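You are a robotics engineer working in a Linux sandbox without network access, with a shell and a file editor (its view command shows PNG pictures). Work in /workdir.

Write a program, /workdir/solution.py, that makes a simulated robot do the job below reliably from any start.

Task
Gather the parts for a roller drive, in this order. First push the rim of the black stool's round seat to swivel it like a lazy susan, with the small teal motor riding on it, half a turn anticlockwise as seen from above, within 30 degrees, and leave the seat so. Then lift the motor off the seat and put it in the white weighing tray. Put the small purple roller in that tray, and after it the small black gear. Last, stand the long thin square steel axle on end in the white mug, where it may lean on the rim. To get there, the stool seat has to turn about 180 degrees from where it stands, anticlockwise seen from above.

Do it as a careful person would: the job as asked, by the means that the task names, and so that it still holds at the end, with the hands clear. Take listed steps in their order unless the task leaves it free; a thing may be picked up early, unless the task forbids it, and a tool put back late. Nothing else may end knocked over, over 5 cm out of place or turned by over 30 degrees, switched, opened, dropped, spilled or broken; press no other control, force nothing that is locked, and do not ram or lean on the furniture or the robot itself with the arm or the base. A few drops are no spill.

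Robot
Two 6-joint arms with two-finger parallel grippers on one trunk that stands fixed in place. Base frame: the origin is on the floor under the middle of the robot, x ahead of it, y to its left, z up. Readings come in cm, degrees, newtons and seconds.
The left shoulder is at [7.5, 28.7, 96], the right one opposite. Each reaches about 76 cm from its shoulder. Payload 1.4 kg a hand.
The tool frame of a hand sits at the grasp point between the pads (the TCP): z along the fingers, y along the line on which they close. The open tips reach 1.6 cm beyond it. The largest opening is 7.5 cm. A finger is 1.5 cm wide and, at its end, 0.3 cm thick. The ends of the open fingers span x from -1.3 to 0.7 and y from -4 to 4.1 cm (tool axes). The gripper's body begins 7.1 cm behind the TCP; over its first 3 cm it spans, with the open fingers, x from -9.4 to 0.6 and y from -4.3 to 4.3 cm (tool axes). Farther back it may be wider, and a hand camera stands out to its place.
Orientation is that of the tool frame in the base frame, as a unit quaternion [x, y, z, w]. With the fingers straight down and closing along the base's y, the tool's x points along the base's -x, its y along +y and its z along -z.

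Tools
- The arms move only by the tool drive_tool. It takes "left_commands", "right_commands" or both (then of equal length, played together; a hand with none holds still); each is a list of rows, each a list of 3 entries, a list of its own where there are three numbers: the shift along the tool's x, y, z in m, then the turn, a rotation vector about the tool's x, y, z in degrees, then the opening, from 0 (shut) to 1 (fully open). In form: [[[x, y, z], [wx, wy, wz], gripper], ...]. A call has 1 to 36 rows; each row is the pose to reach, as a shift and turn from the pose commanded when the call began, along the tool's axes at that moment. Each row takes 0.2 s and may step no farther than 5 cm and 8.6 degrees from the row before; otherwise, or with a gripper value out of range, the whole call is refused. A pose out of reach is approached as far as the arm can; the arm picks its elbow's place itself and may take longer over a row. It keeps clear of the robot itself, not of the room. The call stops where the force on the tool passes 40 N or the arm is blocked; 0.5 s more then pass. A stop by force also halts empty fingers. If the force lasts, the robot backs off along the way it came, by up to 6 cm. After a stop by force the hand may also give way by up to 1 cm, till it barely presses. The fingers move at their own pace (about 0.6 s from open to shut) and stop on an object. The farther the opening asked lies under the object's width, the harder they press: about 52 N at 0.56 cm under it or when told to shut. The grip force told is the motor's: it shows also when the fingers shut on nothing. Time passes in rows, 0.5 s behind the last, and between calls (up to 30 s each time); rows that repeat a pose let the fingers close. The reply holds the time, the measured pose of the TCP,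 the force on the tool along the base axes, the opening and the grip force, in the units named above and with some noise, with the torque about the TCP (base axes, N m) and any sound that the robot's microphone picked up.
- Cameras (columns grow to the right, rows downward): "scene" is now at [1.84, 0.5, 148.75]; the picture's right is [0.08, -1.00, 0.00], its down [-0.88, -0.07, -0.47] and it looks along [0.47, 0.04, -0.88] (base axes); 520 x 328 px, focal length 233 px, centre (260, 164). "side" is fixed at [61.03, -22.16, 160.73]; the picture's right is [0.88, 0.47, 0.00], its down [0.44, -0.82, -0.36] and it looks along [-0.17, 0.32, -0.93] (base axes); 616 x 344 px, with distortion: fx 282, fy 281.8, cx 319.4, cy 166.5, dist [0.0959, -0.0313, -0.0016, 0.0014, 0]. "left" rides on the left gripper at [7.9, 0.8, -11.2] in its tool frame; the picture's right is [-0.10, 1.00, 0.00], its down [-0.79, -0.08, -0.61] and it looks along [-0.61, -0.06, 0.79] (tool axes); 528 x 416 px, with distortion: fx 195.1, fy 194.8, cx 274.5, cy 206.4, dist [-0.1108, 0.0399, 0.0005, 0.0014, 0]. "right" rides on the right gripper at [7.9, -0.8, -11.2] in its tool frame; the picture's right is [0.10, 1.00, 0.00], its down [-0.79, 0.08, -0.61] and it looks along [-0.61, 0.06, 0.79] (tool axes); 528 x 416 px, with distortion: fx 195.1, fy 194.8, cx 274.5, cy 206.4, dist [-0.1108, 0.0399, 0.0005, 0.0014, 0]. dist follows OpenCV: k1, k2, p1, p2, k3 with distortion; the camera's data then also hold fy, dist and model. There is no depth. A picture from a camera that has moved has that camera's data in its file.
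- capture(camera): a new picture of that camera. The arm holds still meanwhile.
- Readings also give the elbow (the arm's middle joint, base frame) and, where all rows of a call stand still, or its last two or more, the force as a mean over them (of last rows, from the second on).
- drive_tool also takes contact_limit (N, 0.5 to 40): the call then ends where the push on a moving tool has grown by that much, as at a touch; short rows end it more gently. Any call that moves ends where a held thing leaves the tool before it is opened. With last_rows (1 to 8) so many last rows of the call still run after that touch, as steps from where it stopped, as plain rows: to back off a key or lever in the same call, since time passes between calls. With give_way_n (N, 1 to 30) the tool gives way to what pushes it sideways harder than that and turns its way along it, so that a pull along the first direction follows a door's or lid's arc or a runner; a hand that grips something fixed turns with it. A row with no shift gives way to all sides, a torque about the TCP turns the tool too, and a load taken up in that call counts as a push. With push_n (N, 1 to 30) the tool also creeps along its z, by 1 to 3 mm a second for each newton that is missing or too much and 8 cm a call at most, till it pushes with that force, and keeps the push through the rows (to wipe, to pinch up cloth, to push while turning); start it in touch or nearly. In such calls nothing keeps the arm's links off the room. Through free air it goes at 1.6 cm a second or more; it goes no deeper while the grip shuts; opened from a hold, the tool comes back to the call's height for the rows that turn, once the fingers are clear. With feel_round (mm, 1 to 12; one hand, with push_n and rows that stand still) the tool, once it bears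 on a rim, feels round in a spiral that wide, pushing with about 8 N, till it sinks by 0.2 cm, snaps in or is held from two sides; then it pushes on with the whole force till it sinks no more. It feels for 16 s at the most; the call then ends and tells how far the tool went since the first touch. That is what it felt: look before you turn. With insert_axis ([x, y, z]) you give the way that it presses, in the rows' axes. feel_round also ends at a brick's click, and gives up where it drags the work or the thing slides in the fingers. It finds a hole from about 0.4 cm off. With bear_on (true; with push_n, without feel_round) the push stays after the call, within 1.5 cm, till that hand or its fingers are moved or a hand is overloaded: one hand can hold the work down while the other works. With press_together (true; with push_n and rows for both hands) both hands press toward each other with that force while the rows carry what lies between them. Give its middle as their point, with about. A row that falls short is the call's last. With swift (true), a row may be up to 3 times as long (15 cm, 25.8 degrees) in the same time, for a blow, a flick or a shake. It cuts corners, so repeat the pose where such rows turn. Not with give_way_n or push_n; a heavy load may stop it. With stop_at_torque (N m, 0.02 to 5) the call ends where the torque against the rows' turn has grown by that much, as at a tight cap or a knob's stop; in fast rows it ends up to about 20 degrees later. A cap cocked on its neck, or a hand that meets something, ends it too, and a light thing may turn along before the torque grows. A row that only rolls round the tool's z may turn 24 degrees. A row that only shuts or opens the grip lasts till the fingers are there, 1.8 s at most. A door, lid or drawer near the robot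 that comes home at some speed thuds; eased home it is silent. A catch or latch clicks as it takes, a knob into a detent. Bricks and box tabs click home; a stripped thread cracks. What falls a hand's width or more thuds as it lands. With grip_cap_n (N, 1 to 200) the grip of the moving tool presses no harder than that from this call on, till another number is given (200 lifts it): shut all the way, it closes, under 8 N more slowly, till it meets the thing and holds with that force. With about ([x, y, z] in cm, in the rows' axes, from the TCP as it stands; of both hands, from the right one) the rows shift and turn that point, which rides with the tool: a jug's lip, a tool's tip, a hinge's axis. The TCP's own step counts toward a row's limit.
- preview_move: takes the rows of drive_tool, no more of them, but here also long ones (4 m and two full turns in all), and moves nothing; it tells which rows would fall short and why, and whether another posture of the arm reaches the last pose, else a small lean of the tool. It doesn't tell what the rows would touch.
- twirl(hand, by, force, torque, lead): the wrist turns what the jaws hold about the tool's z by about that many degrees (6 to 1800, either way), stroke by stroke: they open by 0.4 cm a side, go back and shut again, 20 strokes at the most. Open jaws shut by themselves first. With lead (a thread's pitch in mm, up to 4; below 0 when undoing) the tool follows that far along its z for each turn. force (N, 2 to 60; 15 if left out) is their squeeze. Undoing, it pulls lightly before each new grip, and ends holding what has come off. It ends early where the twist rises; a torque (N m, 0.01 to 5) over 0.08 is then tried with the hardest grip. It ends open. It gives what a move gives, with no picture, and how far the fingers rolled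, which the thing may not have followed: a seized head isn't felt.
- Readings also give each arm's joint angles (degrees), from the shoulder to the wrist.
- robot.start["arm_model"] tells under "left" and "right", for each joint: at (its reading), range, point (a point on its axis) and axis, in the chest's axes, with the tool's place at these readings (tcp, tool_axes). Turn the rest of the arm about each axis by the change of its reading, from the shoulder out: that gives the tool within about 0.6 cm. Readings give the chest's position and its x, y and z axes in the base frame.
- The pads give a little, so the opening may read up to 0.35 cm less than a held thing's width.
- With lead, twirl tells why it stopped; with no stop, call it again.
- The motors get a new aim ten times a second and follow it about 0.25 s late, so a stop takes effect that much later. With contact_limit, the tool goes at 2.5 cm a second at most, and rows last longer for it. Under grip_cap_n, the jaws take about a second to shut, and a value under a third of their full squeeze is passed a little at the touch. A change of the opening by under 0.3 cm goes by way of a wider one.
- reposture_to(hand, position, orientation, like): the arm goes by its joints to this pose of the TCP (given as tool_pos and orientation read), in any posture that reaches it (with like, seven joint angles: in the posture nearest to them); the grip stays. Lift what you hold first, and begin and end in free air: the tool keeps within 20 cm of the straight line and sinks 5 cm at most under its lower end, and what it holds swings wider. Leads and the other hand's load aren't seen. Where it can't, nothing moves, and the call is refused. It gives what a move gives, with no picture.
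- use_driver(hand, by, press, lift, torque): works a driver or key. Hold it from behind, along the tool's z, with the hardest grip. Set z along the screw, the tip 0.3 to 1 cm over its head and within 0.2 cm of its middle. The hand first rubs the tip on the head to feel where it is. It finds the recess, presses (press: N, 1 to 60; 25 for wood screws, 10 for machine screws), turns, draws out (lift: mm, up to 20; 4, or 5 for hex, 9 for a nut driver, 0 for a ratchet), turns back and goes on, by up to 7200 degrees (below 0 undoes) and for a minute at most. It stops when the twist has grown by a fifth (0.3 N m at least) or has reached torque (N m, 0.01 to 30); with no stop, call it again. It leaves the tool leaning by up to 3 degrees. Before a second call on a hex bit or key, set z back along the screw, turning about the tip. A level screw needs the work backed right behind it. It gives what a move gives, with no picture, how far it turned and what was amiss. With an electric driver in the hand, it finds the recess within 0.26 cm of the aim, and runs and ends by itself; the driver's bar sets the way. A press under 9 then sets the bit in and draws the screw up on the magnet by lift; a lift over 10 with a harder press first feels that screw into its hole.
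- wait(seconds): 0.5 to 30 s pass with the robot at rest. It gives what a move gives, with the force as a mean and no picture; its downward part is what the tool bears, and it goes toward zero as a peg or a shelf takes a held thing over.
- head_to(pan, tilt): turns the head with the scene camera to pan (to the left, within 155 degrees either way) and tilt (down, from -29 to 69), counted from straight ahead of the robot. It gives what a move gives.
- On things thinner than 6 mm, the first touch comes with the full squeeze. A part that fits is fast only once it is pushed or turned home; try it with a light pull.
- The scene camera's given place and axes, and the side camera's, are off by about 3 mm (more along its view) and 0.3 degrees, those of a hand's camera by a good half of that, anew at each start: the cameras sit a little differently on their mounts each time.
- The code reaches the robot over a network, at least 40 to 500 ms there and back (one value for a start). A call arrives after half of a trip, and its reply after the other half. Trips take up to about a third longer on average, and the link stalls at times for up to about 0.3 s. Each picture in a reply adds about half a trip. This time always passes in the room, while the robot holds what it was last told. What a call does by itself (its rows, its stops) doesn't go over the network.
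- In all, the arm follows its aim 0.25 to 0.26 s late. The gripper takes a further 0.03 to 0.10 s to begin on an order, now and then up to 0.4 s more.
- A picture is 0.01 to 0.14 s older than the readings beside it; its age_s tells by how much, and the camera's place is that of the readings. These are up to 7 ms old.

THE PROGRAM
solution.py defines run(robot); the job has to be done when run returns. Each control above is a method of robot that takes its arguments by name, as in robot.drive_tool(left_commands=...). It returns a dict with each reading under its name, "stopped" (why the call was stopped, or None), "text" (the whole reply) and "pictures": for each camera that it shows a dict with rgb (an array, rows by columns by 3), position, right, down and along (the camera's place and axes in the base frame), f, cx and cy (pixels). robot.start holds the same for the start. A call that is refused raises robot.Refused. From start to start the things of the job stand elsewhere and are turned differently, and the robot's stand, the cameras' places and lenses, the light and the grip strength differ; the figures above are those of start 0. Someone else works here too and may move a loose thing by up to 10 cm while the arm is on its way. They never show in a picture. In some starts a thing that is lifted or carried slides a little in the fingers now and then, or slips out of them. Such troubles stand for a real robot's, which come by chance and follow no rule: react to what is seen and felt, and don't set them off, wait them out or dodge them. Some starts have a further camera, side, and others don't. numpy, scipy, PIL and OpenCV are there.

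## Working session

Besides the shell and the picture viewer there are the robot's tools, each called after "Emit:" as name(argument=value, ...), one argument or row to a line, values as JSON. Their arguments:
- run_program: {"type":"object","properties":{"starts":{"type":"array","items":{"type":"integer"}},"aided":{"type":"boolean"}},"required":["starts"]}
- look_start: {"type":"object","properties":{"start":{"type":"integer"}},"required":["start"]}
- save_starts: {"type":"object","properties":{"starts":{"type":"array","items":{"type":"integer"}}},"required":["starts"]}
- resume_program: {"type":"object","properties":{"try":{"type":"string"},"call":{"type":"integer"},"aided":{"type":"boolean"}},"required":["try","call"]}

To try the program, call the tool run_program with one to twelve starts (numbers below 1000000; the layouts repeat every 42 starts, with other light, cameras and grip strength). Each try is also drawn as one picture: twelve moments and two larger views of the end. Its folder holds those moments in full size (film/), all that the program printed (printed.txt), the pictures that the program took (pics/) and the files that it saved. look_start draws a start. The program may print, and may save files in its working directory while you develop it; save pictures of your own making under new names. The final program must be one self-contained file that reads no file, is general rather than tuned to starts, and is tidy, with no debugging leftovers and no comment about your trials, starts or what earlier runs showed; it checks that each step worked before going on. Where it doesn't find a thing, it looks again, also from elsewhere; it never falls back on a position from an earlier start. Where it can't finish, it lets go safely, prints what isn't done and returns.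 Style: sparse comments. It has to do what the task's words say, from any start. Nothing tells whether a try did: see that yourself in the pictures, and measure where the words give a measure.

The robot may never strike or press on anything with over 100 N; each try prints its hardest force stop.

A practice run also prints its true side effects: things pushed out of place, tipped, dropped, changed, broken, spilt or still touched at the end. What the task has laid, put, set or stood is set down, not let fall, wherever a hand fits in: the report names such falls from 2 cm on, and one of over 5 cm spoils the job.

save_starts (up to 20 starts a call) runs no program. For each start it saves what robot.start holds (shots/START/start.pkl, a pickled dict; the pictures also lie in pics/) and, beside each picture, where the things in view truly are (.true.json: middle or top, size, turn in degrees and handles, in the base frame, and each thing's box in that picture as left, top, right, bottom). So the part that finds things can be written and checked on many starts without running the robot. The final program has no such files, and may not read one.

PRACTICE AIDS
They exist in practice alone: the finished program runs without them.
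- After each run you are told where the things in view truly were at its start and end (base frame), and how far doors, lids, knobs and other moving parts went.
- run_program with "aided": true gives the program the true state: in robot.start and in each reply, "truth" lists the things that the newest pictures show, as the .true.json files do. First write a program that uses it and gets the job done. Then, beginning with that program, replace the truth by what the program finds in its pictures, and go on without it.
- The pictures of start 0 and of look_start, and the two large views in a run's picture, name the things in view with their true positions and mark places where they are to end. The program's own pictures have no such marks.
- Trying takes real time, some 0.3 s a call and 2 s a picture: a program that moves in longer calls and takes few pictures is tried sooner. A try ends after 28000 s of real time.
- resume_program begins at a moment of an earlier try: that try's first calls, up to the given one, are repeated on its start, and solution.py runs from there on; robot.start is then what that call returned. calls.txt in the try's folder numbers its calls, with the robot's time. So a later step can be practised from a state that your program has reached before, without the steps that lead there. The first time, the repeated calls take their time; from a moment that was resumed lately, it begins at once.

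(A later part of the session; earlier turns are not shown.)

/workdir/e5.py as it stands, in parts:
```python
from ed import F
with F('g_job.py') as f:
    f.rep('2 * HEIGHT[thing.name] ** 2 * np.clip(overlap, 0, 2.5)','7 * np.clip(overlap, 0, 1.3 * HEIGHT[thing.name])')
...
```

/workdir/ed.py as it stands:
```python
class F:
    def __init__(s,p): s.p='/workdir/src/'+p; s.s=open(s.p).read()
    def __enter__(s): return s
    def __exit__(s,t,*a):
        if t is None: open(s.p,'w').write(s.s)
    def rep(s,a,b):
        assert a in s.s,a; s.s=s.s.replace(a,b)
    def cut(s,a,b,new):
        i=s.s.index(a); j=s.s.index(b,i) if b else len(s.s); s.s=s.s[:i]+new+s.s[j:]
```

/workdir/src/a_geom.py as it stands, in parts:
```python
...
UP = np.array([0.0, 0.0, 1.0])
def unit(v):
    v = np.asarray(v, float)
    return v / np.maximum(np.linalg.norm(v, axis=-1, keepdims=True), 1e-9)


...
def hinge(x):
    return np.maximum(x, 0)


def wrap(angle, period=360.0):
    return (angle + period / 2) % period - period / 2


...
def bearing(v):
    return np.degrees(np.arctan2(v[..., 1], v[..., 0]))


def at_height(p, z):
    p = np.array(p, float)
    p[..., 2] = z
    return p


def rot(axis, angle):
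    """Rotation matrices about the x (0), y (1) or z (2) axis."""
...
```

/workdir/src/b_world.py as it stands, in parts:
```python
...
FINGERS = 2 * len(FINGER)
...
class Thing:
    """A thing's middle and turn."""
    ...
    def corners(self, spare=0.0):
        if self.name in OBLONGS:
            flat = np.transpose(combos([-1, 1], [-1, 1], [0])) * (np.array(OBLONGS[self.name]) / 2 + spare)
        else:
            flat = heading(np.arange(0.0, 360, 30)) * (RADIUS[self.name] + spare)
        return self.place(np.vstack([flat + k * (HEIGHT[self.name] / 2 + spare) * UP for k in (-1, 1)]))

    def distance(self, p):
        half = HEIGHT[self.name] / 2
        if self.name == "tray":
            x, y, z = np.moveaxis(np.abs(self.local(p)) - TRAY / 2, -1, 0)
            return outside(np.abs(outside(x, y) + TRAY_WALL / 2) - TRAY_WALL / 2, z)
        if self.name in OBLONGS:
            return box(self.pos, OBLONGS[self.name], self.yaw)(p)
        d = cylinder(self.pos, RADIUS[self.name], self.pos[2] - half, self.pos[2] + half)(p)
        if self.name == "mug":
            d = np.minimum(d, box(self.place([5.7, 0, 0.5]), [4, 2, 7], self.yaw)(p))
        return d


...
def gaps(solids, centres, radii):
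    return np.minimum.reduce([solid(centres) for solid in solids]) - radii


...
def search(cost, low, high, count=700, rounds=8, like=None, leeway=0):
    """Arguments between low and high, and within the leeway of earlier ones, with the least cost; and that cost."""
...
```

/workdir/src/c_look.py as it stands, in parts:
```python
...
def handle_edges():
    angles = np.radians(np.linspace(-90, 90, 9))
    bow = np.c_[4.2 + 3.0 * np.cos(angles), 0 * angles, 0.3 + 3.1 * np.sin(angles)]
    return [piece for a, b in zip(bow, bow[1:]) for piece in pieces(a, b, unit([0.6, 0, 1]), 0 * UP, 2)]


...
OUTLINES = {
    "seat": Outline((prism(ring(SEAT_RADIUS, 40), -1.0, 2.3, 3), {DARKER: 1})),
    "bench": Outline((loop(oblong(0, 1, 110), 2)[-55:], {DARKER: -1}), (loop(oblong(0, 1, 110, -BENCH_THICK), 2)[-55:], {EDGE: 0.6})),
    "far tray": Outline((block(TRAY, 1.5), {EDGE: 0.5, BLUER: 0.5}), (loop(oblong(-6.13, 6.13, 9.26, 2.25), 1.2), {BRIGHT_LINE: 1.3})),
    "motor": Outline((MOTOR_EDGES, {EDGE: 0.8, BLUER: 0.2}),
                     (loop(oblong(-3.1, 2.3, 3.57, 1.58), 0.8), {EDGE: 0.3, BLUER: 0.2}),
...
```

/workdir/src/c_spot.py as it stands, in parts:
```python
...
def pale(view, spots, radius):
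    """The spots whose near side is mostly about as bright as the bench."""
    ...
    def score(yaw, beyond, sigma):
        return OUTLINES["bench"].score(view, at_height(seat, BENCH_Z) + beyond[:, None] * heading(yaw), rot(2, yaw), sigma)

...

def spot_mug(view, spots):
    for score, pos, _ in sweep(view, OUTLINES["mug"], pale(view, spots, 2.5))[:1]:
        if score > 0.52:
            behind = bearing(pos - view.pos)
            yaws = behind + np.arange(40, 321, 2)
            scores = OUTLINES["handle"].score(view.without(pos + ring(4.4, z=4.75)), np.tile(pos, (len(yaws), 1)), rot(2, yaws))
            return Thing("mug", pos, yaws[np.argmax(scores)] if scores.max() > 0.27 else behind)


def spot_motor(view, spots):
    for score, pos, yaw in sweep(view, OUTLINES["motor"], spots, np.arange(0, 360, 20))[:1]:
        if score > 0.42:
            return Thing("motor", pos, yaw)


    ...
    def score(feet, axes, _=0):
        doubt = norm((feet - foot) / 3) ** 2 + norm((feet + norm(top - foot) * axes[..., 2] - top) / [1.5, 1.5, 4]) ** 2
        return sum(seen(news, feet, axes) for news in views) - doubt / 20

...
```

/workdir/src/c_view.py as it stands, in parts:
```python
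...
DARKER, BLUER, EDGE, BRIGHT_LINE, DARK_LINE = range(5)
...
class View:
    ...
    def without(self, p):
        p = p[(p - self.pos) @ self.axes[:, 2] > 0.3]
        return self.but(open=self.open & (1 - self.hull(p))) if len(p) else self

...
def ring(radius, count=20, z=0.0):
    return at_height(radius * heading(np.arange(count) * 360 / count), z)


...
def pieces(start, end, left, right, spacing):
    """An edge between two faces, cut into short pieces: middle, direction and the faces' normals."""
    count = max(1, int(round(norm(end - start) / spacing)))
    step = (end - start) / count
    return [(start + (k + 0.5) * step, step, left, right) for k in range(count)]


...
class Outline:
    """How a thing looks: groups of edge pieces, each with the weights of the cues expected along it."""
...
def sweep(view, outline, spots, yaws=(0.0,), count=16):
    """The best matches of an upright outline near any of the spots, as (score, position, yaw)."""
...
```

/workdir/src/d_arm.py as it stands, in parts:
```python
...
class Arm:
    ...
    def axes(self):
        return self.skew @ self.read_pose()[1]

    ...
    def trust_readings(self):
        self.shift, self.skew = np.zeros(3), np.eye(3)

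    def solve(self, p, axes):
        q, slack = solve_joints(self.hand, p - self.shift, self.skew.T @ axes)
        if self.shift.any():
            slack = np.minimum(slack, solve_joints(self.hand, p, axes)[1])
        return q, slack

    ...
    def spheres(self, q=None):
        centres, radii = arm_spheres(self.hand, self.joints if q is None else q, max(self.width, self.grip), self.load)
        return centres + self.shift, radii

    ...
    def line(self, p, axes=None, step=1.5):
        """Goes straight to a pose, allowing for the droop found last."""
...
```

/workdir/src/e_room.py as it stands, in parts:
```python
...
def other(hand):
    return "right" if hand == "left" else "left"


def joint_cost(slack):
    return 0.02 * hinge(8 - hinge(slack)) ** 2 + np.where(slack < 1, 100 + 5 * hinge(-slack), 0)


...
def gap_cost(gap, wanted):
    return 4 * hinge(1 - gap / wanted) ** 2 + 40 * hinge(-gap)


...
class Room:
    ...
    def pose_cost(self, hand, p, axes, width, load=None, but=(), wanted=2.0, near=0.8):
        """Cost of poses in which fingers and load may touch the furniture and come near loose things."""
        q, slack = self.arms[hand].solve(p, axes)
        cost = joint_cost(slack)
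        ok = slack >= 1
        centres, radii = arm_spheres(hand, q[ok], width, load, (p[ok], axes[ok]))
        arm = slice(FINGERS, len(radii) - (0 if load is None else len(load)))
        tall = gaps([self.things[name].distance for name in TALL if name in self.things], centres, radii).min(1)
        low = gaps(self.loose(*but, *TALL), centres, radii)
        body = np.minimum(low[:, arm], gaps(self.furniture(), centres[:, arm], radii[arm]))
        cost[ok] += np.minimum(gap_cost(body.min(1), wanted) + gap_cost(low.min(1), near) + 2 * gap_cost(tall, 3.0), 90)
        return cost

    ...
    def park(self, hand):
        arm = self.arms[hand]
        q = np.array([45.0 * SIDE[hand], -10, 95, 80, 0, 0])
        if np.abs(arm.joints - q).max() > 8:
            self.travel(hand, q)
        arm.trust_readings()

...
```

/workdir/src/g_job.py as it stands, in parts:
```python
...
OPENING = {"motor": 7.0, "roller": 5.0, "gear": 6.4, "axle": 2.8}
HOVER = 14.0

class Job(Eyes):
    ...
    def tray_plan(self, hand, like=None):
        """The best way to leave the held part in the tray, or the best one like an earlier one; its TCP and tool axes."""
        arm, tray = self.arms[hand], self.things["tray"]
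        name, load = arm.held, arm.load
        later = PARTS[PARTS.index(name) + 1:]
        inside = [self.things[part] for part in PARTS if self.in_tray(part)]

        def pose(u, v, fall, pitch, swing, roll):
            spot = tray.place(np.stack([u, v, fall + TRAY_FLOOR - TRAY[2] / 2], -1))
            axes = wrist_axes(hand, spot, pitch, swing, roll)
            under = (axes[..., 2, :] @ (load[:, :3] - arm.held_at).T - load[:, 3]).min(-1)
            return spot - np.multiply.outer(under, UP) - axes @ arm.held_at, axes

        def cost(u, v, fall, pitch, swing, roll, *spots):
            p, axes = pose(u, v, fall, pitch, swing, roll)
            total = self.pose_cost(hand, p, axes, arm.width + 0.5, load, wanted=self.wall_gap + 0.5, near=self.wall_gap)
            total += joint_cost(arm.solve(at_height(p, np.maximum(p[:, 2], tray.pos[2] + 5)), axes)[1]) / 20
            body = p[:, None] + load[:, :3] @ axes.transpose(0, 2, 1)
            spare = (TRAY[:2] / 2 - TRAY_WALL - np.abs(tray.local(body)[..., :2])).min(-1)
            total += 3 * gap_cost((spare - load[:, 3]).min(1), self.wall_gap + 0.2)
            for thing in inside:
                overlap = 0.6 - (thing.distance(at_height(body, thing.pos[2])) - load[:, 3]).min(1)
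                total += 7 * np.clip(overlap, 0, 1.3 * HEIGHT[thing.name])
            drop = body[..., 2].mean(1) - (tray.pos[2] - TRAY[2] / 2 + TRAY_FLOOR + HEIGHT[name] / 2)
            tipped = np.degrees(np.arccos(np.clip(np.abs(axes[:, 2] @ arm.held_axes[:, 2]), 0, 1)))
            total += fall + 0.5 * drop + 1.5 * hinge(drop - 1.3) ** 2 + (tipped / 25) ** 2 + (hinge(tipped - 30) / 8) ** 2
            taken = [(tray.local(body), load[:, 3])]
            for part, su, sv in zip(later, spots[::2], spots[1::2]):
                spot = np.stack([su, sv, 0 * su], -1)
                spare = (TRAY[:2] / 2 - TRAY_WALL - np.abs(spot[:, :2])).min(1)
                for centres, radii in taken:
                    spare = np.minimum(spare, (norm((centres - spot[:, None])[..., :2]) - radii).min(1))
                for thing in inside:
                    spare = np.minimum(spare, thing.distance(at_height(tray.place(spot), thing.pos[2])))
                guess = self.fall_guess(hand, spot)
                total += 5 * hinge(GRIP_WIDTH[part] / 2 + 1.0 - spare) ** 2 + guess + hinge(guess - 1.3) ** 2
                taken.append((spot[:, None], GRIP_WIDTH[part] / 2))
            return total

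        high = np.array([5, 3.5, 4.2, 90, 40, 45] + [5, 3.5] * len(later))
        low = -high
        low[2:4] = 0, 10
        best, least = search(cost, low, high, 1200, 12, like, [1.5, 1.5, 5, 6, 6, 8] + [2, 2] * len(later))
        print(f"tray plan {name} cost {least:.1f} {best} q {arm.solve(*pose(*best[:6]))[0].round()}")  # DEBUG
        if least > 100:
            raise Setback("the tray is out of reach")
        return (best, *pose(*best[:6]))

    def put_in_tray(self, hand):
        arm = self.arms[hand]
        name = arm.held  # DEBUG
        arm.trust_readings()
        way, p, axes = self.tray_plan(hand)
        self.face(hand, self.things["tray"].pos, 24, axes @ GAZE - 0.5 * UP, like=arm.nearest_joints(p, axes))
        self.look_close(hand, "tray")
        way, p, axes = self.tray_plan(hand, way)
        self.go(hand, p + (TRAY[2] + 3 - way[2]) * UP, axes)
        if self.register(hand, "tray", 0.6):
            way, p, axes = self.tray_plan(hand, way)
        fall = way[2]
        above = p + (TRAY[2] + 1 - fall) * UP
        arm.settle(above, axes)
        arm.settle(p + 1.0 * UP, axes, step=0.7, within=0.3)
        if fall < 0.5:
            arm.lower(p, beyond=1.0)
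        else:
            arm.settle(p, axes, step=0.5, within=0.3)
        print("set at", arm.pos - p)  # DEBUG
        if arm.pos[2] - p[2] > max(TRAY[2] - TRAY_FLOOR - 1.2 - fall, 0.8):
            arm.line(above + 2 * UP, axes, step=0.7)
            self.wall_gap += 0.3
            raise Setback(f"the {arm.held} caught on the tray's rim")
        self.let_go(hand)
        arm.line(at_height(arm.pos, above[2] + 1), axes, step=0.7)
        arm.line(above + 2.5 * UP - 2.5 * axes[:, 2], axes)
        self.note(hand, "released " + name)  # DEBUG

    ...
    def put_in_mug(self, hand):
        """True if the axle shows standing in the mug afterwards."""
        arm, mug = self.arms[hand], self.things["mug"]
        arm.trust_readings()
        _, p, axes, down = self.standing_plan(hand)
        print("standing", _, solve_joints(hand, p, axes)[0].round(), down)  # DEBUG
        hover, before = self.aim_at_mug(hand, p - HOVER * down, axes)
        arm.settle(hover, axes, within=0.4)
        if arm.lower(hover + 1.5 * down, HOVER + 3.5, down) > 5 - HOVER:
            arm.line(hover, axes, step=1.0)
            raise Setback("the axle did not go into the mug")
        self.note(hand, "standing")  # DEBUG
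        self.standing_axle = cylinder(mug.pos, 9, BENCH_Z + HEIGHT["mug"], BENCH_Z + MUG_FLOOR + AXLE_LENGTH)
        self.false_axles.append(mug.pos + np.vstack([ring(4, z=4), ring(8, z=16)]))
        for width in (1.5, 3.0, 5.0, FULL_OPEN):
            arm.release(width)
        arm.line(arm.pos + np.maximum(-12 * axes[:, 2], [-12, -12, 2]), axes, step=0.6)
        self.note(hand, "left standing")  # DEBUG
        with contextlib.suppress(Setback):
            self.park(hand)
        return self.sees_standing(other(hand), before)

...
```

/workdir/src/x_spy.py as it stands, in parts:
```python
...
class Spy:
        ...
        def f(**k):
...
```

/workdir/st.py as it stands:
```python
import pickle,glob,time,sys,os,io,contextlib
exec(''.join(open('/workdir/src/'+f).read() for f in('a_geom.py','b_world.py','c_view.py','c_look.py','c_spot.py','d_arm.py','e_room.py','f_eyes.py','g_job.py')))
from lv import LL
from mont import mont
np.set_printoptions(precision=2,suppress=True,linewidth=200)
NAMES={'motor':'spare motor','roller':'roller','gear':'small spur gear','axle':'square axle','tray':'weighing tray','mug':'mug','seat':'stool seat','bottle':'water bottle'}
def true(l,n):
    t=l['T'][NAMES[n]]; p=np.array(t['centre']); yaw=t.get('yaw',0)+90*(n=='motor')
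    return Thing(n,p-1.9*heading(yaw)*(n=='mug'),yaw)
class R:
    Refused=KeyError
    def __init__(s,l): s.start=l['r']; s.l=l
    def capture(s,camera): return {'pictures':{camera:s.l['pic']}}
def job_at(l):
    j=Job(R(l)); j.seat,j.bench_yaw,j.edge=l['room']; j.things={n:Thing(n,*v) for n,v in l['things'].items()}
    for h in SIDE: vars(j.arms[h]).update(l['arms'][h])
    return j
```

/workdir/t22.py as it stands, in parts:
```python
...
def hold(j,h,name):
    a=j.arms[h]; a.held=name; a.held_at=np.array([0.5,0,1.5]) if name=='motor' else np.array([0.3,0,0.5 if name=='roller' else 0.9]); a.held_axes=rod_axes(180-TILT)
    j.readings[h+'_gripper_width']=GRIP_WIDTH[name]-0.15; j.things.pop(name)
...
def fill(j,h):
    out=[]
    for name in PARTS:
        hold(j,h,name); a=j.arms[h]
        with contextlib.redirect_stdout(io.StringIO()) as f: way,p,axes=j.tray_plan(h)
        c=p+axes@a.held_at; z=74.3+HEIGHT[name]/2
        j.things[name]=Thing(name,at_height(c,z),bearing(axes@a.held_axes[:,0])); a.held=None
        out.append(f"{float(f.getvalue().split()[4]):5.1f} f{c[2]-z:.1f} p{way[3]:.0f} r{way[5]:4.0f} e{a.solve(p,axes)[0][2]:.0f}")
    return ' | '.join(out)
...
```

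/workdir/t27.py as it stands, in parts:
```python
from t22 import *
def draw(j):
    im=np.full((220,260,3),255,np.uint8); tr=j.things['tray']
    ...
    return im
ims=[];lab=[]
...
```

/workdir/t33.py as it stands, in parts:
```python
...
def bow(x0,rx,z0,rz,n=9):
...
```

```bash
cd /workdir && python3 - <<'E'
s=open('t33.py').read()
s=s[:s.index('res=[]')]+'''
for x0,rx,z0,rz in [(4.5,2.8,.8,2.8),(4.5,2.9,1.1,2.7),(4.6,2.8,1.0,2.9),(4.4,3.0,1.0,2.8)]:
    O=Outline((bow(x0,rx,z0,rz),{BRIGHT_LINE:1})); tf,tn,ff,fn,er=[],[],[],[],[]
    for s,v,t,pos in D:
        behind=bearing(pos-v.pos); rel=np.arange(-180,180,2); yaws=behind+rel
        a=O.score(v.without(pos+ring(4.4,z=4.75)),np.tile(pos,(len(yaws),1)),rot(2,yaws))
        b=O.score(v.without(Thing('mug',pos).corners(0.4)),np.tile(pos,(len(yaws),1)),rot(2,yaws))
        far=abs(rel)<110; sc=np.where(far,b,a); ok=abs(wrap(yaws-t.yaw))<20; r=abs(wrap(t.yaw-behind))
        if r>25: (tf if r<110 else tn).append(sc[ok].max()); er.append(abs(wrap(yaws[(sc-0.2*~far).argmax()]-t.yaw)))
        else: ff.append(sc[far&~ok].max()); fn.append(sc[~far].max())
    print((x0,rx,z0,rz),'true far',np.sort(tf)[:5],'true near',np.sort(tn)[:4],'false far',np.sort(ff)[-4:],'false near',np.sort(fn)[-3:],'err',np.sort(er)[-4:])
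'''
open('t33.py','w').write(s)
E
python3 t33.py
```

```text
(4.5, 2.8, 0.8, 2.8) true far [0.21 0.22 0.22 0.22 0.39] true near [0.51 0.52 0.58 0.58] false far [0.17 0.18 0.22 0.23] false near [0.26 0.28 0.34] err [ 4.95  6.9  10.15 10.61]
(4.5, 2.9, 1.1, 2.7) true far [0.24 0.27 0.27 0.34 0.45] true near [0.52 0.53 0.55 0.56] false far [0.16 0.17 0.21 0.25] false near [0.26 0.26 0.31] err [ 4.95  6.9   8.61 10.15]
(4.6, 2.8, 1.0, 2.9) true far [0.26 0.27 0.29 0.38 0.51] true near [0.52 0.56 0.58 0.58] false far [0.17 0.17 0.21 0.26] false near [0.24 0.25 0.33] err [ 4.95  6.9   8.61 10.15]
(4.4, 3.0, 1.0, 2.8) true far [0.25 0.25 0.28 0.31 0.46] true near [0.52 0.53 0.53 0.56] false far [0.16 0.17 0.2  0.25] false near [0.25 0.25 0.32] err [ 4.95  6.9   8.61 10.15]
```

```bash
cd /workdir && python3 - <<'E'
from ed import F
with F('c_look.py') as f:
    f.rep("4.2 + 3.0 * np.cos(angles), 0 * angles, 0.3 + 3.1 * np.sin(angles)","4.6 + 2.8 * np.cos(angles), 0 * angles, 1.0 + 2.9 * np.sin(angles)")
    f.rep("pieces(a, b, unit([0.6, 0, 1]), 0 * UP, 2)","pieces(a, b, UP, 0 * UP, 2)")
with F('c_spot.py') as f:
    f.cut("def spot_mug","def spot_motor",'''def handle_yaw(view, pos):
    """Where a mug's handle points; one that does not show is behind the mug."""
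    behind = bearing(pos - view.pos)
    options = [(0.18, behind)]
    for yaws, hidden, doubt in ((behind + np.arange(-108, 109, 2), Thing("mug", pos).corners(0.4), 0.0),
                                (behind + np.arange(110, 251, 2), pos + ring(4.4, z=4.75), 0.2)):
        scores = OUTLINES["handle"].score(view.without(hidden), np.tile(pos, (len(yaws), 1)), rot(2, yaws))
        options += zip(scores - doubt, yaws)
    return max(options)[1]


def spot_mug(view, spots):
    for score, pos, _ in sweep(view, OUTLINES["mug"], pale(view, spots, 2.5))[:1]:
        if score > 0.52:
            return Thing("mug", pos, handle_yaw(view, pos))


''')
with F('b_world.py') as f:
    f.rep("[4, 2, 7], self.yaw","[4, 3, 7.4], self.yaw")
with F('e_room.py') as f:
    f.rep("2 * gap_cost(tall, 3.0)","4 * gap_cost(tall, 3.5)")
with F('g_job.py') as f:
    f.rep("HOVER = 14.0","HOVER = 16.0")
    f.rep("> 5 - HOVER:","> 7.5 - HOVER:")
    f.rep('''        arm.line(at_height(arm.pos, above[2] + 1), axes, step=0.7)
        arm.line(above + 2.5 * UP - 2.5 * axes[:, 2], axes)
''','''        arm.line(at_height(arm.pos, above[2] + 3), axes, step=0.7)
''')
    f.rep('''        name, load = arm.held, arm.load
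        arm.trust_readings()
        level''','''        name, load = arm.held, arm.load
        self.park(other(hand))
        arm.trust_readings()
        level''')
    f.rep("if least > 100:","if least > 85:")
E
python3 - <<'E'
s=open('/workdir/t22.py').read()
s=s.replace('''e{a.solve(p,axes)[0][2]:.0f}")''','''e{a.solve(p,axes)[0][2]:.0f} m{gaps([j.things['mug'].distance],*a.spheres(a.solve(p,axes)[0])).min():.1f}")''')
s=s.replace('''        with contextlib.redirect_stdout(io.StringIO()) as f: way,p,axes=j.tray_plan(h)''','''        try:
            with contextlib.redirect_stdout(io.StringIO()) as f: way,p,axes=j.tray_plan(h)
        except Setback: j.things[name]=Thing(name,[0,0,0]); a.held=None; out.append('FAIL '+f.getvalue()); continue''')
open('/workdir/t22.py','w').write(s)
E
(python3 t27.py $(seq 0 20) > v/a.txt &  python3 t27.py $(seq 21 41) > v/b.txt; wait); cat v/a.txt v/b.txt
```

```text
0 left d 68.1 74.1   3.5 f0.5 p47 r -14 e39 m5.5 |   7.1 f1.9 p30 r  -7 e33 m6.4 |  12.1 f2.6 p29 r   6 e32 m5.5
1 left d 73.5 83.8  15.4 f2.5 p24 r -12 e31 m2.6 |  11.9 f2.3 p30 r -23 e31 m3.5 |  20.9 f3.1 p31 r  -8 e32 m2.0
2 left d 68.6 76.2   2.5 f0.9 p40 r -20 e40 m4.6 |   4.6 f1.9 p45 r  -9 e42 m2.6 |   8.8 f2.2 p36 r -39 e32 m2.2
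3 left d 73.6 77.9  15.0 f2.1 p24 r -15 e33 m3.3 |  19.3 f3.0 p28 r -12 e31 m0.8 |  24.0 f3.3 p23 r -25 e29 m1.0
4 left d 70.9 73.4   4.0 f1.2 p33 r -30 e32 m3.6 |   5.7 f2.0 p43 r -21 e32 m1.5 |   9.7 f2.7 p31 r   4 e32 m1.4
5 left d 73.9 88.2  27.6 f2.9 p22 r   6 e30 m1.2 |  31.8 f3.7 p21 r -37 e29 m1.2 |  36.0 f3.2 p25 r -19 e30 m0.1
6 left d 73.8 79.4  15.5 f1.5 p27 r -15 e34 m5.3 |  20.1 f2.9 p37 r -12 e33 m3.6 |  29.5 f3.6 p26 r -27 e31 m5.4
7 left d 64.0 70.7   0.9 f0.6 p50 r -35 e48 m4.9 |   3.0 f1.3 p52 r -31 e34 m8.6 |   3.6 f1.6 p44 r   2 e34 m7.3
8 left d 68.1 70.5   4.4 f1.0 p36 r -17 e38 m7.4 |   5.7 f1.8 p49 r -22 e35 m5.9 |  12.6 f2.4 p48 r  -2 e33 m4.7
9 left d 63.4 73.3   0.6 f0.1 p55 r  -3 e36 m1.8 |   2.7 f1.0 p45 r -19 e38 m5.7 |   4.9 f1.2 p52 r -19 e49 m6.1
10 left d 65.0 71.4   2.3 f0.3 p52 r  19 e36 m2.7 |   8.1 f1.6 p42 r -37 e37 m2.1 |  21.8 f3.1 p32 r  -5 e79 m8.3
11 left d 62.8 68.5   2.2 f0.8 p55 r  -8 e43 m3.5 |   4.1 f1.2 p46 r  -3 e38 m1.9 |  13.9 f2.1 p38 r -14 e44 m2.4
12 left d 75.3 81.1  30.4 f2.7 p21 r -23 e30 m2.5 |  35.0 f3.9 p28 r   1 e31 m1.3 |  29.9 f3.6 p28 r  25 e30 m1.2
13 left d 74.3 79.7  17.0 f1.9 p26 r -12 e32 m12.7 |  20.9 f3.0 p35 r   2 e33 m10.4 |  24.1 f3.6 p25 r  10 e31 m6.4
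14 right d 66.3 102.2   1.0 f0.7 p42 r  16 e44 m6.3 |   2.1 f0.1 p45 r  35 e37 m8.6 |   5.5 f2.0 p53 r  28 e35 m6.0
15 left d 72.0 74.3   9.4 f1.4 p28 r  31 e32 m2.4 |   8.7 f2.2 p41 r  -6 e33 m1.9 |  11.6 f2.5 p30 r  -2 e49 m2.0
16 left d 72.0 74.4  13.1 f2.4 p30 r  -7 e32 m1.9 |  17.5 f3.2 p32 r -19 e35 m0.1 |  26.8 f3.5 p25 r -18 e30 m-0.2
17 left d 69.9 73.4   6.2 f1.3 p36 r -44 e31 m9.1 |   7.3 f1.8 p40 r   2 e37 m3.6 |  16.9 f2.4 p43 r  -4 e34 m3.7
18 left d 72.0 76.0   8.6 f1.0 p31 r  -3 e34 m3.4 |  12.6 f2.6 p32 r  -6 e32 m0.9 |  13.8 f3.0 p26 r -24 e31 m1.2
19 left d 73.1 75.4  13.8 f2.1 p27 r -20 e32 m9.1 |  10.9 f2.4 p35 r  -9 e32 m6.0 |   9.3 f2.8 p27 r  18 e31 m4.8
20 left d 73.9 73.9  14.9 f2.0 p24 r  27 e31 m2.9 |  13.2 f2.5 p34 r   9 e34 m2.4 |  10.5 f2.9 p26 r -20 e31 m5.1
21 left d 72.5 79.0  12.2 f2.0 p25 r -22 e31 m5.3 |  11.2 f2.3 p37 r -16 e32 m6.5 |  18.5 f2.5 p34 r -13 e32 m4.7
22 left d 75.3 81.9  31.8 f2.9 p21 r  -3 e32 m1.8 |  33.2 f3.4 p30 r -21 e31 m2.9 |  30.0 f3.9 p27 r -17 e31 m0.8
23 left d 75.2 75.6  30.7 f2.1 p25 r  -1 e31 m1.6 |  31.4 f3.5 p21 r  24 e31 m3.8 |  38.0 f3.7 p28 r -12 e38 m4.5
24 left d 72.6 80.4  13.1 f1.8 p31 r -17 e33 m2.2 |  16.6 f2.6 p37 r -10 e36 m0.9 |  31.8 f3.8 p25 r  -1 e31 m0.9
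25 left d 68.1 69.5   3.5 f0.7 p47 r -28 e33 m9.4 |   8.9 f2.0 p39 r  37 e32 m3.3 |   9.9 f1.9 p31 r -16 e33 m5.6
26 left d 75.8 78.7  35.3 f3.0 p18 r -35 e30 m1.8 |  23.7 f3.0 p26 r   2 e31 m5.5 |  22.1 f3.2 p29 r   4 e35 m1.8
27 left d 74.5 79.1  54.0 f3.3 p23 r  10 e32 m0.1 | FAIL tray plan roller cost 101.5 [ 0.37 -2.34  0.   17.35 -0.09 -0.53  3.72 -2.29] q [-17.  91.  32. -16.  -0.  -1.]
 | FAIL tray plan gear cost 98.4 [ 3.35 -1.88  0.   29.13 15.29 12.06] q [-23.  86.  32.   2.  20.   9.]

28 left d 67.7 74.4   1.2 f0.6 p42 r -10 e35 m3.0 |   6.4 f2.1 p48 r  -6 e33 m0.4 |   8.9 f2.5 p36 r -36 e32 m1.2
29 left d 69.8 75.1   3.7 f0.9 p37 r -13 e35 m4.7 |   6.5 f2.1 p42 r  -7 e34 m1.3 |   6.3 f2.1 p33 r -28 e31 m1.6
30 left d 65.3 71.4   1.1 f0.3 p49 r  -7 e35 m4.2 |   3.8 f1.5 p53 r  -6 e36 m0.8 |   5.7 f1.8 p40 r -38 e47 m1.8
31 left d 67.1 76.9   2.8 f0.4 p50 r -23 e37 m2.8 |   5.5 f1.8 p33 r -11 e34 m4.1 |  12.4 f2.4 p32 r   0 e32 m3.1
32 left d 69.6 76.5   3.0 f0.9 p38 r -16 e32 m5.6 |   4.9 f1.9 p43 r  -9 e35 m1.9 |   5.9 f2.2 p34 r -27 e32 m3.0
33 left d 69.5 72.0   2.4 f0.9 p36 r -14 e33 m4.3 |   5.3 f1.9 p44 r -15 e33 m1.3 |   8.1 f2.5 p32 r -17 e31 m1.2
34 right d 67.2 100.0   1.6 f0.6 p44 r   7 e39 m4.8 |   3.7 f1.5 p48 r  -1 e35 m8.0 |   6.1 f1.8 p43 r -44 e34 m8.2
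35 left d 75.5 86.3  36.7 f3.4 p18 r -30 e29 m2.2 |  32.8 f3.1 p26 r -16 e30 m0.6 |  30.9 f4.2 p20 r  28 e29 m1.3
36 left d 75.1 80.8  29.1 f2.5 p21 r -23 e29 m1.3 |  24.6 f3.0 p29 r -15 e31 m0.8 |  36.4 f3.5 p27 r -13 e31 m1.1
37 left d 73.0 85.4  12.8 f1.4 p27 r -12 e31 m2.7 |  21.5 f2.9 p25 r -25 e29 m1.8 |  28.9 f3.0 p26 r -21 e30 m1.5
38 left d 68.9 70.5   3.0 f0.7 p41 r  14 e36 m2.9 |   6.2 f2.0 p40 r  12 e33 m0.8 |   4.9 f1.9 p32 r -18 e32 m1.6
39 right d 71.8 96.6   5.2 f1.4 p28 r -26 e33 m6.6 |   6.6 f2.1 p41 r -22 e34 m3.1 |   6.3 f2.2 p33 r  17 e31 m3.1
40 left d 67.8 69.5   2.9 f0.5 p45 r -16 e38 m4.9 |   6.6 f1.6 p32 r -25 e34 m3.9 |  18.8 f3.1 p30 r   4 e33 m3.1
41 left d 67.8 75.7   2.2 f0.8 p40 r -12 e42 m4.2 |   5.8 f1.7 p44 r  -5 e34 m1.1 |   8.4 f2.2 p38 r -39 e35 m1.8
```

```bash
cd /workdir && python3 - <<'E'
s=open('/workdir/t22.py').read()
s=s.replace("a=j.arms[h]; a.held=name;","a=j.arms[h]; a.grip=0; a.held=name;")
s=s.replace('''.min():.1f}")''','''.min():.1f}/{gaps([j.things['mug'].distance],*a.spheres(a.solve(p,axes)[0])).argmin()-FINGERS}")''')
open('/workdir/t22.py','w').write(s)
E
python3 t27.py 28 30 16 5 27 12 35 36; cat src/a_geom.py | sed -n 45,133p
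```

```text
28 left d 67.7 74.4   1.2 f0.6 p42 r -10 e35 m4.8/-20 |   6.4 f2.1 p48 r  -6 e33 m2.9/-23 |   8.9 f2.5 p36 r -36 e32 m2.5/-21
30 left d 65.3 71.4   1.1 f0.3 p49 r  -7 e35 m6.0/2 |   3.8 f1.5 p53 r  -6 e36 m3.2/-20 |   5.7 f1.8 p40 r -38 e47 m3.3/-19
16 left d 72.0 74.4  13.1 f2.4 p30 r  -7 e32 m3.7/2 |  17.5 f3.2 p32 r -19 e35 m2.6/-21 |  26.8 f3.5 p25 r -18 e30 m1.6/-20
5 left d 73.9 88.2  27.6 f2.9 p22 r   6 e30 m1.2/0 |  31.8 f3.7 p21 r -37 e29 m1.2/9 |  36.0 f3.2 p25 r -19 e30 m0.1/2
27 left d 74.5 79.1  54.0 f3.3 p23 r  10 e32 m0.1/2 | FAIL tray plan roller cost 101.5 [ 0.37 -2.34  0.   17.35 -0.09 -0.53  3.72 -2.29] q [-17.  91.  32. -16.  -0.  -1.]
 | FAIL tray plan gear cost 98.4 [ 3.35 -1.88  0.   29.13 15.29 12.06] q [-23.  86.  32.   2.  20.   9.]

12 left d 75.3 81.1  30.4 f2.7 p21 r -23 e30 m2.5/2 |  35.0 f3.9 p28 r   1 e31 m1.9/2 |  29.9 f3.6 p28 r  25 e30 m1.2/0
35 left d 75.5 86.3  36.7 f3.4 p18 r -30 e29 m2.2/9 |  32.8 f3.1 p26 r -16 e30 m0.6/2 |  30.9 f4.2 p20 r  28 e29 m1.3/9
36 left d 75.1 80.8  29.1 f2.5 p21 r -23 e29 m2.7/5 |  24.6 f3.0 p29 r -15 e31 m2.9/-19 |  36.4 f3.5 p27 r -13 e31 m2.7/-20
    p[..., 2] = z
    return p


def rot(axis, angle):
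    """Rotation matrices about the x (0), y (1) or z (2) axis."""
    a = np.radians(np.asarray(angle, float))
    m = np.zeros(a.shape + (3, 3))
    i, j = (axis + 1) % 3, (axis + 2) % 3
    m[..., axis, axis] = 1
    m[..., i, i] = m[..., j, j] = np.cos(a)
    m[..., j, i] = np.sin(a)
    m[..., i, j] = -np.sin(a)
    return m


def rotvec(m):
    return Rotation.from_matrix(m).as_rotvec(degrees=True)


def turn(v):
    return Rotation.from_rotvec(v, degrees=True).as_matrix()


def combos(*values):
    return [g.ravel() for g in np.meshgrid(*[np.asarray(v, float) for v in values], indexing="ij")]


# Kinematics. Joints, alike for both arms: yaw, shoulder, elbow, wrist pitch, wrist yaw, roll.
SIDE = {"left": 1.0, "right": -1.0}
BASE = {hand: np.array([6.0, 30.0 * s, 96.0]) for hand, s in SIDE.items()}
SHOULDER_OUT, UPPER_ARM, FOREARM, ELBOW_BEND, WRIST_LINK = 2.0, 26.4, 25.224, 13.76, 7.4
WRIST_TO_TCP = np.array([4.4, 0.0, 16.63])
TOOL_AHEAD = rot(1, 90)
# Near a straight elbow the readings of pose and force cannot be trusted.
SURE_ELBOW = 45.0
JOINT_LOW = np.array([-140.0, -88, 28, -88, -80, -118])
JOINT_HIGH = np.array([140.0, 118, 175, 88, 80, 118])
STRETCHED = np.cos(np.radians(JOINT_LOW[2] - ELBOW_BEND))


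def links(hand, q):
    """Origin and axes of upper arm, forearm, wrist link and tool."""
    q = np.asarray(q, float)
    yaw = rot(2, q[..., 0])
    shoulder = BASE[hand] + SHOULDER_OUT * yaw[..., 0]
    upper = yaw @ rot(1, q[..., 1] - 90)
    elbow = shoulder + UPPER_ARM * upper[..., 0]
    fore = upper @ rot(1, q[..., 2] - ELBOW_BEND)
    wrist = elbow + FOREARM * fore[..., 0]
    link = fore @ rot(1, q[..., 3] + ELBOW_BEND)
    tool = link @ rot(2, q[..., 4]) @ rot(0, q[..., 5]) @ TOOL_AHEAD
    tcp = wrist + WRIST_LINK * link[..., 0] + tool @ WRIST_TO_TCP
    return (shoulder, upper), (elbow, fore), (wrist, link), (tcp, tool)


def tool_pose(hand, q):
    return links(hand, q)[3]


def solve_joints(hand, p, axes):
    """Joints for tool poses, and their least distance from a limit (negative: out of reach)."""
    w = p - axes @ WRIST_TO_TCP - BASE[hand]
    yaw = bearing(w)
    m = rot(2, -yaw) @ axes @ TOOL_AHEAD.T
    pitch = np.arctan2(-m[..., 2, 0], m[..., 0, 0])
    side = np.degrees(np.arcsin(np.clip(m[..., 1, 0], -1, 1)))
    roll = np.degrees(np.arctan2(-m[..., 1, 2], m[..., 1, 1]))
    out = norm(w[..., :2]) - SHOULDER_OUT - WRIST_LINK * np.cos(pitch)
    high = w[..., 2] + WRIST_LINK * np.sin(pitch)
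    cos = (out ** 2 + high ** 2 - UPPER_ARM ** 2 - FOREARM ** 2) / (2 * UPPER_ARM * FOREARM)
    bend = np.arccos(np.clip(cos, -1, STRETCHED))
    shoulder = np.degrees(np.arctan2(out, high) - np.arctan2(FOREARM * np.sin(bend), UPPER_ARM + FOREARM * np.cos(bend)))
    elbow = np.degrees(bend) + ELBOW_BEND
    q = np.stack([yaw, shoulder, elbow, wrap(np.degrees(pitch) + 90 - shoulder - elbow), side, roll], -1)
    slack = np.minimum((q - JOINT_LOW) * [1, 1, 2, 1, 1, 1], JOINT_HIGH - q).min(-1)
    return q, slack - 100 * hinge(cos - STRETCHED)


def hand_axes(yaw, tilt=0.0, lean=0.0):
    """Fingers down, camera behind as seen along yaw; tilt swings the fingers forward, lean to the left."""
    return rot(2, yaw) @ rot(0, lean) @ rot(1, 180 - np.asarray(tilt, float))


def wrist_axes(hand, p, pitch, swing, roll):
    """Tool axes near p with the wrist link pitched down, and the wrist swung and rolled."""
    return rot(2, bearing(p - BASE[hand])) @ rot(1, pitch) @ rot(2, swing) @ rot(0, roll) @ TOOL_AHEAD
```

```bash
cd /workdir && python3 - <<'E'
from ed import F
with F('e_room.py') as f:
    f.rep('''        cost = joint_cost(slack)
        ok = slack >= 1
''','''        ok = slack >= 1
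        cost = joint_cost(slack) + 300 * ~ok
''')
    f.rep("cost[ok] += np.minimum(gap_cost(body.min(1), wanted) + gap_cost(low.min(1), near) + 4 * gap_cost(tall, 3.5), 90)","cost[ok] += gap_cost(body.min(1), wanted) + gap_cost(low.min(1), near) + 4 * gap_cost(tall, 3.5)")
with F('g_job.py') as f:
    f.rep("if least > 85:","if least > 100:")
E
time python3 t27.py 27 5 12 35 22 23 26 36 16 24
```

```text
27 left d 74.5 79.1  55.8 f4.5 p23 r   0 e31 m0.7/15 |  54.0 f4.0 p27 r -33 e31 m0.8/2 |  64.2 f4.7 p16 r -32 e29 m0.2/2
5 left d 73.9 88.2  27.8 f2.2 p24 r  13 e29 m0.9/0 |  30.1 f3.2 p24 r -34 e29 m0.9/2 |  37.9 f3.6 p23 r -24 e29 m0.7/12
12 left d 75.3 81.1  30.3 f2.7 p21 r -25 e31 m2.3/12 |  32.6 f3.6 p27 r -12 e32 m1.9/2 |  30.9 f3.5 p25 r  14 e31 m1.1/0
35 left d 75.5 86.3  36.8 f3.5 p18 r -32 e29 m2.3/9 |  34.5 f3.4 p25 r -18 e31 m0.8/2 |  29.6 f4.0 p22 r  28 e29 m1.1/0
22 left d 75.3 81.9  31.0 f2.9 p20 r  -5 e30 m3.2/2 |  28.0 f3.1 p32 r -15 e33 m3.8/2 |  25.6 f3.5 p26 r -15 e31 m2.3/-19
23 left d 75.2 75.6  25.5 f1.6 p26 r  -3 e31 m3.5/2 |  32.6 f2.9 p31 r  -9 e32 m3.1/2 |  35.1 f4.2 p20 r  -4 e29 m2.6/2
26 left d 75.8 78.7  35.2 f3.1 p18 r -37 e30 m3.8/-18 |  24.0 f3.0 p26 r   2 e35 m6.3/2 |  22.3 f3.2 p29 r   7 e36 m3.2/2
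36 left d 75.1 80.8  31.1 f3.2 p17 r -24 e30 m3.1/5 |  19.2 f3.0 p28 r -16 e31 m3.1/2 |  27.7 f2.9 p28 r -13 e30 m2.4/-20
16 left d 72.0 74.4  13.1 f2.4 p30 r  -7 e32 m3.7/2 |  17.5 f3.2 p32 r -19 e35 m2.6/-21 |  26.8 f3.5 p25 r -18 e30 m1.6/-20
24 left d 72.6 80.4  13.1 f1.8 p31 r -17 e33 m3.9/-19 |  16.6 f2.6 p37 r -10 e36 m3.2/2 |  31.8 f3.8 p25 r  -1 e31 m2.7/-24
real	0m12.946s
user	0m13.586s
sys	0m0.515s
```

View /workdir/v/m.png

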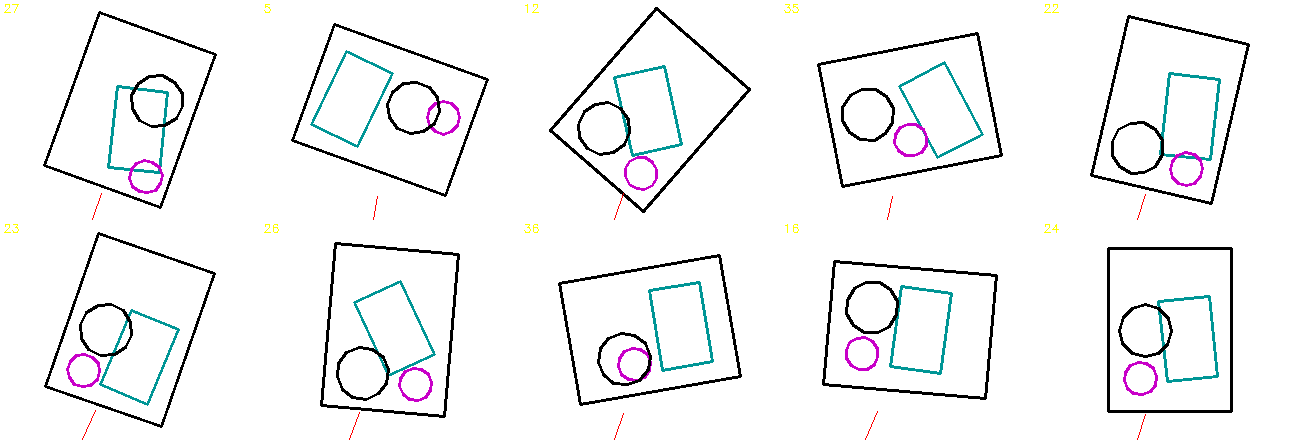

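```bash
cd /workdir && python3 - <<'E'
from ed import F
with F('e_room.py') as f:
    f.rep("4 * gap_cost(tall, 3.5)","3 * gap_cost(tall, 3.0)")
with F('g_job.py') as f:
    f.rep('''            total += fall + 0.5 * drop + 1.5 * hinge(drop - 1.3) ** 2 + (tipped / 25) ** 2 + (hinge(tipped - 30) / 8) ** 2
''','''            total += fall + 0.5 * drop + 1.5 * hinge(drop - 1.3) ** 2 + 20 * hinge(drop - 3.8) ** 2
            total += (tipped / 25) ** 2 + (hinge(tipped - 30) / 8) ** 2
''')
    f.rep("search(cost, low, high, 1200, 12, like","search(cost, low, high, 2400, 12, like")
E
time python3 t27.py 27 5 12 35 22 23 26 36 16 24; grep -h "tray plan\|down \|released" runs/019_start153/out.txt | cut -c1-140
```

```text
27 left d 74.5 79.1  43.5 f3.6 p28 r  -6 e30 m0.2/2 |  53.7 f3.9 p28 r -35 e31 m0.6/2 |  57.4 f4.4 p29 r -15 e32 m-0.0/-3
5 left d 73.9 88.2  24.6 f2.2 p23 r  18 e30 m0.8/0 |  27.5 f3.4 p22 r -34 e29 m1.0/9 |  33.1 f3.2 p25 r -15 e30 m0.1/2
12 left d 75.3 81.1  26.9 f2.8 p20 r -32 e29 m2.3/9 |  27.9 f3.5 p27 r -12 e30 m1.9/2 |  21.1 f2.9 p27 r  19 e30 m1.2/12
35 left d 75.5 86.3  35.4 f3.2 p18 r -32 e30 m1.7/9 |  32.1 f3.3 p26 r -16 e32 m0.5/2 |  29.2 f3.9 p21 r  26 e29 m1.1/12
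22 left d 75.3 81.9  29.8 f2.0 p24 r   4 e31 m2.1/2 |  41.2 f3.6 p31 r -12 e32 m2.8/2 |  44.0 f4.0 p21 r  21 e29 m1.0/2
23 left d 75.2 75.6  27.8 f2.5 p21 r -32 e29 m3.1/5 |  21.6 f2.6 p30 r  -1 e33 m3.0/2 |  26.8 f3.3 p27 r -14 e38 m6.2/-19
26 left d 75.8 78.7  29.9 f2.6 p20 r  19 e30 m3.1/15 |  27.5 f2.7 p27 r -10 e32 m5.0/2 |  31.6 f3.2 p27 r   2 e31 m5.5/2
36 left d 75.1 80.8  31.6 f3.3 p19 r -23 e30 m3.3/5 |  21.5 f3.1 p27 r -16 e34 m3.0/5 |  29.4 f3.3 p27 r -14 e32 m2.5/-19
16 left d 72.0 74.4   7.7 f1.5 p31 r -14 e31 m2.9/2 |  10.4 f2.4 p35 r  -8 e33 m2.6/2 |  15.3 f2.9 p27 r -18 e30 m1.3/2
24 left d 72.6 80.4  13.9 f1.7 p25 r  17 e31 m2.2/-20 |  11.3 f2.3 p37 r -11 e36 m2.9/2 |  15.3 f2.5 p37 r -22 e35 m3.6/-19
tray plan motor cost 43.0 [ 1.73  1.3   2.18 30.49 12.67 -4.1   1.18 -2.7   4.18 -2.46] q [-24.  82.  30.  10.  16.  -6.]
tray plan motor cost 41.8 [ 1.34  1.26  1.91 27.29 13.89 -2.9   1.02 -2.69  4.05 -2.11] q [-23.  83.  30.   5.  16.  -6.]
  down motor w 3.7 obj [74.0, 5.2, 78.8] tilt 38 in read tool [ 0.78 -0.43  1.32] held_at [0.15 0.   1.93] call 74 pic 12
  released motor w 4.5 obj [74.9, 5.7, 75.9] tilt 0 in read tool [ 8.19 -0.53  8.1 ] held_at None call 78 pic 13
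tray plan roller cost 33.5 [ 3.99 -2.48  3.4  25.25 25.93 13.17  1.26 -2.88] q [-26.  85.  32.   1.  33.   9.]
tray plan roller cost 35.1 [ 4.05 -2.53  3.4  23.56 23.14 14.08  1.28 -2.89] q [-24.  85.  31.  -1.  28.   9.]
tray plan roller cost 34.5 [ 4.02 -2.52  3.45 23.6  24.44 13.87  1.27 -2.89] q [-23.  85.  32.  -2.  29.  10.]
  down roller w 2.31 obj [74.1, 9.6, 79.2] tilt 35 in read tool [ 0.42 -0.49 -0.14] held_at [0.34 0.   0.52] call 119 pic 22
  released roller w 3.1 obj [74.7, 9.7, 75.3] tilt 0 in read tool [ 6.23 -3.51  5.99] held_at None call 123 pic 23
tray plan gear cost 40.0 [  3.17   1.17   3.44  33.49  19.24 -21.93] q [-25.  81.  31.  12.  23. -24.]
tray plan gear cost 40.9 [  3.27   1.14   3.45  31.01  17.14 -19.93] q [-23.  82.  31.   9.  19. -23.]
tray plan gear cost 40.8 [  3.24   1.17   3.47  30.62  19.92 -20.26] q [-23.  82.  32.   7.  22. -23.]
  down gear w 3.79 obj [73.8, 6.1, 79.3] tilt 37 in read tool [ 0.58 -0.37  0.77] held_at [ 0.25 -0.    1.06] call 167 pic 32
  released gear w 4.59 obj [73.8, 6.4, 78.2] tilt 0 in read tool [4.47 0.28 5.79] held_at None call 171 pic 33
real	0m22.575s
user	0m22.718s
sys	0m1.035s
```

View /workdir/v/m.png

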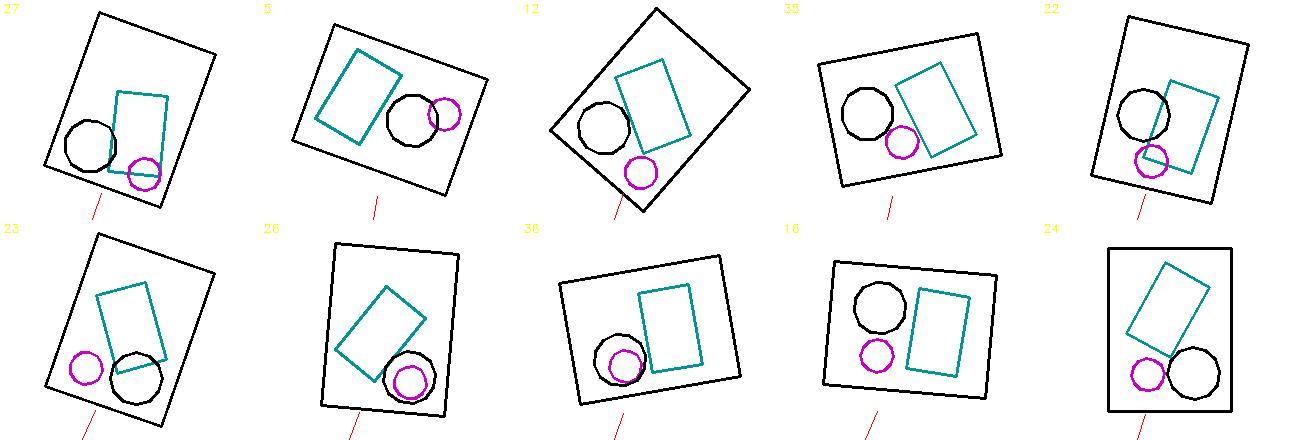

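```bash
cd /workdir && for r in runs/01[89]*; do echo -n "${r#runs/}: "; grep -h "^  offer [0-9]" $r/out.txt | sed 's/  offer //' | tr -s ' ' | tr '\n' ';'; echo; done | cut -c1-200; (python3 t26.py 2 13 25 8 14 34 > v/a.txt & python3 t26.py 39 26 12 4 22 27 > v/b.txt; wait); cat v/a.txt v/b.txt
```

```text
018_start46: 0.82 [-1.03 -0.09 1.65];0.47 [-2.11 -1.74 -1.54];
018_start48: 0.74 [-0.72 -2.41 2.14];0.64 [-0.74 -2.01 1.7 ];
018_start49: 0.75 [-1.75 1.21 1.27];0.81 [-2.61 0.74 1.15];
018_start50: 
018_start51: 0.75 [-0.73 -0.35 2.01];0.80 [-1.21 -0.57 2.85];
018_start53: 0.68 [-1.13 1.94 2.41];0.73 [-1. 1.74 1.98];
018_start57: 0.52 [-0.17 -0.31 0.73];0.62 [-1.61 -0.33 1.64];
018_start68: 0.65 [-1.53 -0.93 2.47];0.63 [-0.58 -0.77 2.44];
018_start70: 0.65 [-0.53 -0.72 2.57];0.62 [ 0.56 -0.78 2.41];
018_start80: 0.80 [-0.81 -0.31 0.71];0.83 [-1.98 -0.32 1.88];
018_start83: 0.48 [-0.27 1.37 1.48];0.45 [-0.63 -0.09 2.28];
018_start96: 0.82 [-1.98 1.6 1.48];0.94 [-1.89 1.45 1.41];
019_start109: 0.69 [-0.49 -0.64 2.1 ];0.69 [-0.26 -0.46 1.83];
019_start110: 0.72 [-1.24 -0.63 2.18];0.73 [-1.24 -0.65 2.87];
019_start118: 
019_start123: 
019_start148: 0.77 [-1.19 -0.45 1.53];0.79 [-1.15 -0.46 1.32];
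019_start153: 0.76 [-1.83 1.32 2.11];0.83 [-1.98 1.06 1.9 ];
019_start83: 0.72 [-1.02 0.68 2.6 ];0.73 [-1.55 0.45 1.66];
019_start86: 0.71 [-1.91 -0.9 1.18];0.72 [-1.78 -0.98 1.17];
019_start92: 
019_start96: 0.42 [-2.33 -2.17 0.65];0.85 [-1.41 1.61 1.25];0.94 [-1.23 1.46 1.04];
019_start97: 0.61 [-1.18 -1.75 1.45];0.60 [-1.21 -1.52 0.98];
019_start98: 
2 right c 14.3 tilt 38 e 50 lift 56   10.] 0.944 e 63 96 over 6.1 stand 0.0 0.0
13 right c 13.1 tilt 26 e 50 lift 39   10.] 0.831 e 73 55 over 6.1 stand 0.4 0.6
25 right c 12.9 tilt 24 e 51 lift 35   -0.] 1.365 e 58 78 over 6.5 stand 0.0 0.0
8 right c 12.9 tilt 24 e 51 lift 35 direct 6.3
14 right c 2.7 tilt 30 e 120 lift 57 direct 0.3
34 right c 1.6 tilt 8 e 50 lift 13 direct 0.2
39 right c 0.8 tilt 11 e 50 lift 17 direct 0.1
26 right c 12.9 tilt 24 e 51 lift 35 .  10.] 0.84 e 61 56 over 6.1 stand 0.0 0.0
12 right c 13.8 tilt 33 e 50 lift 51   14.] 0.881 e 58 87 over 6.0 stand 0.0 0.0
4 right c 14.0 tilt 35 e 50 lift 53   10.] 0.936 e 56 84 over 6.2 stand 0.0 0.0
22 right c 14.3 tilt 38 e 50 lift 56   15.] 0.845 e 56 96 over 6.1 stand 0.0 0.0
27 right c 14.0 tilt 35 e 50 lift 53   15.] 0.870 e 56 77 over 6.1 stand 0.0 0.0
```

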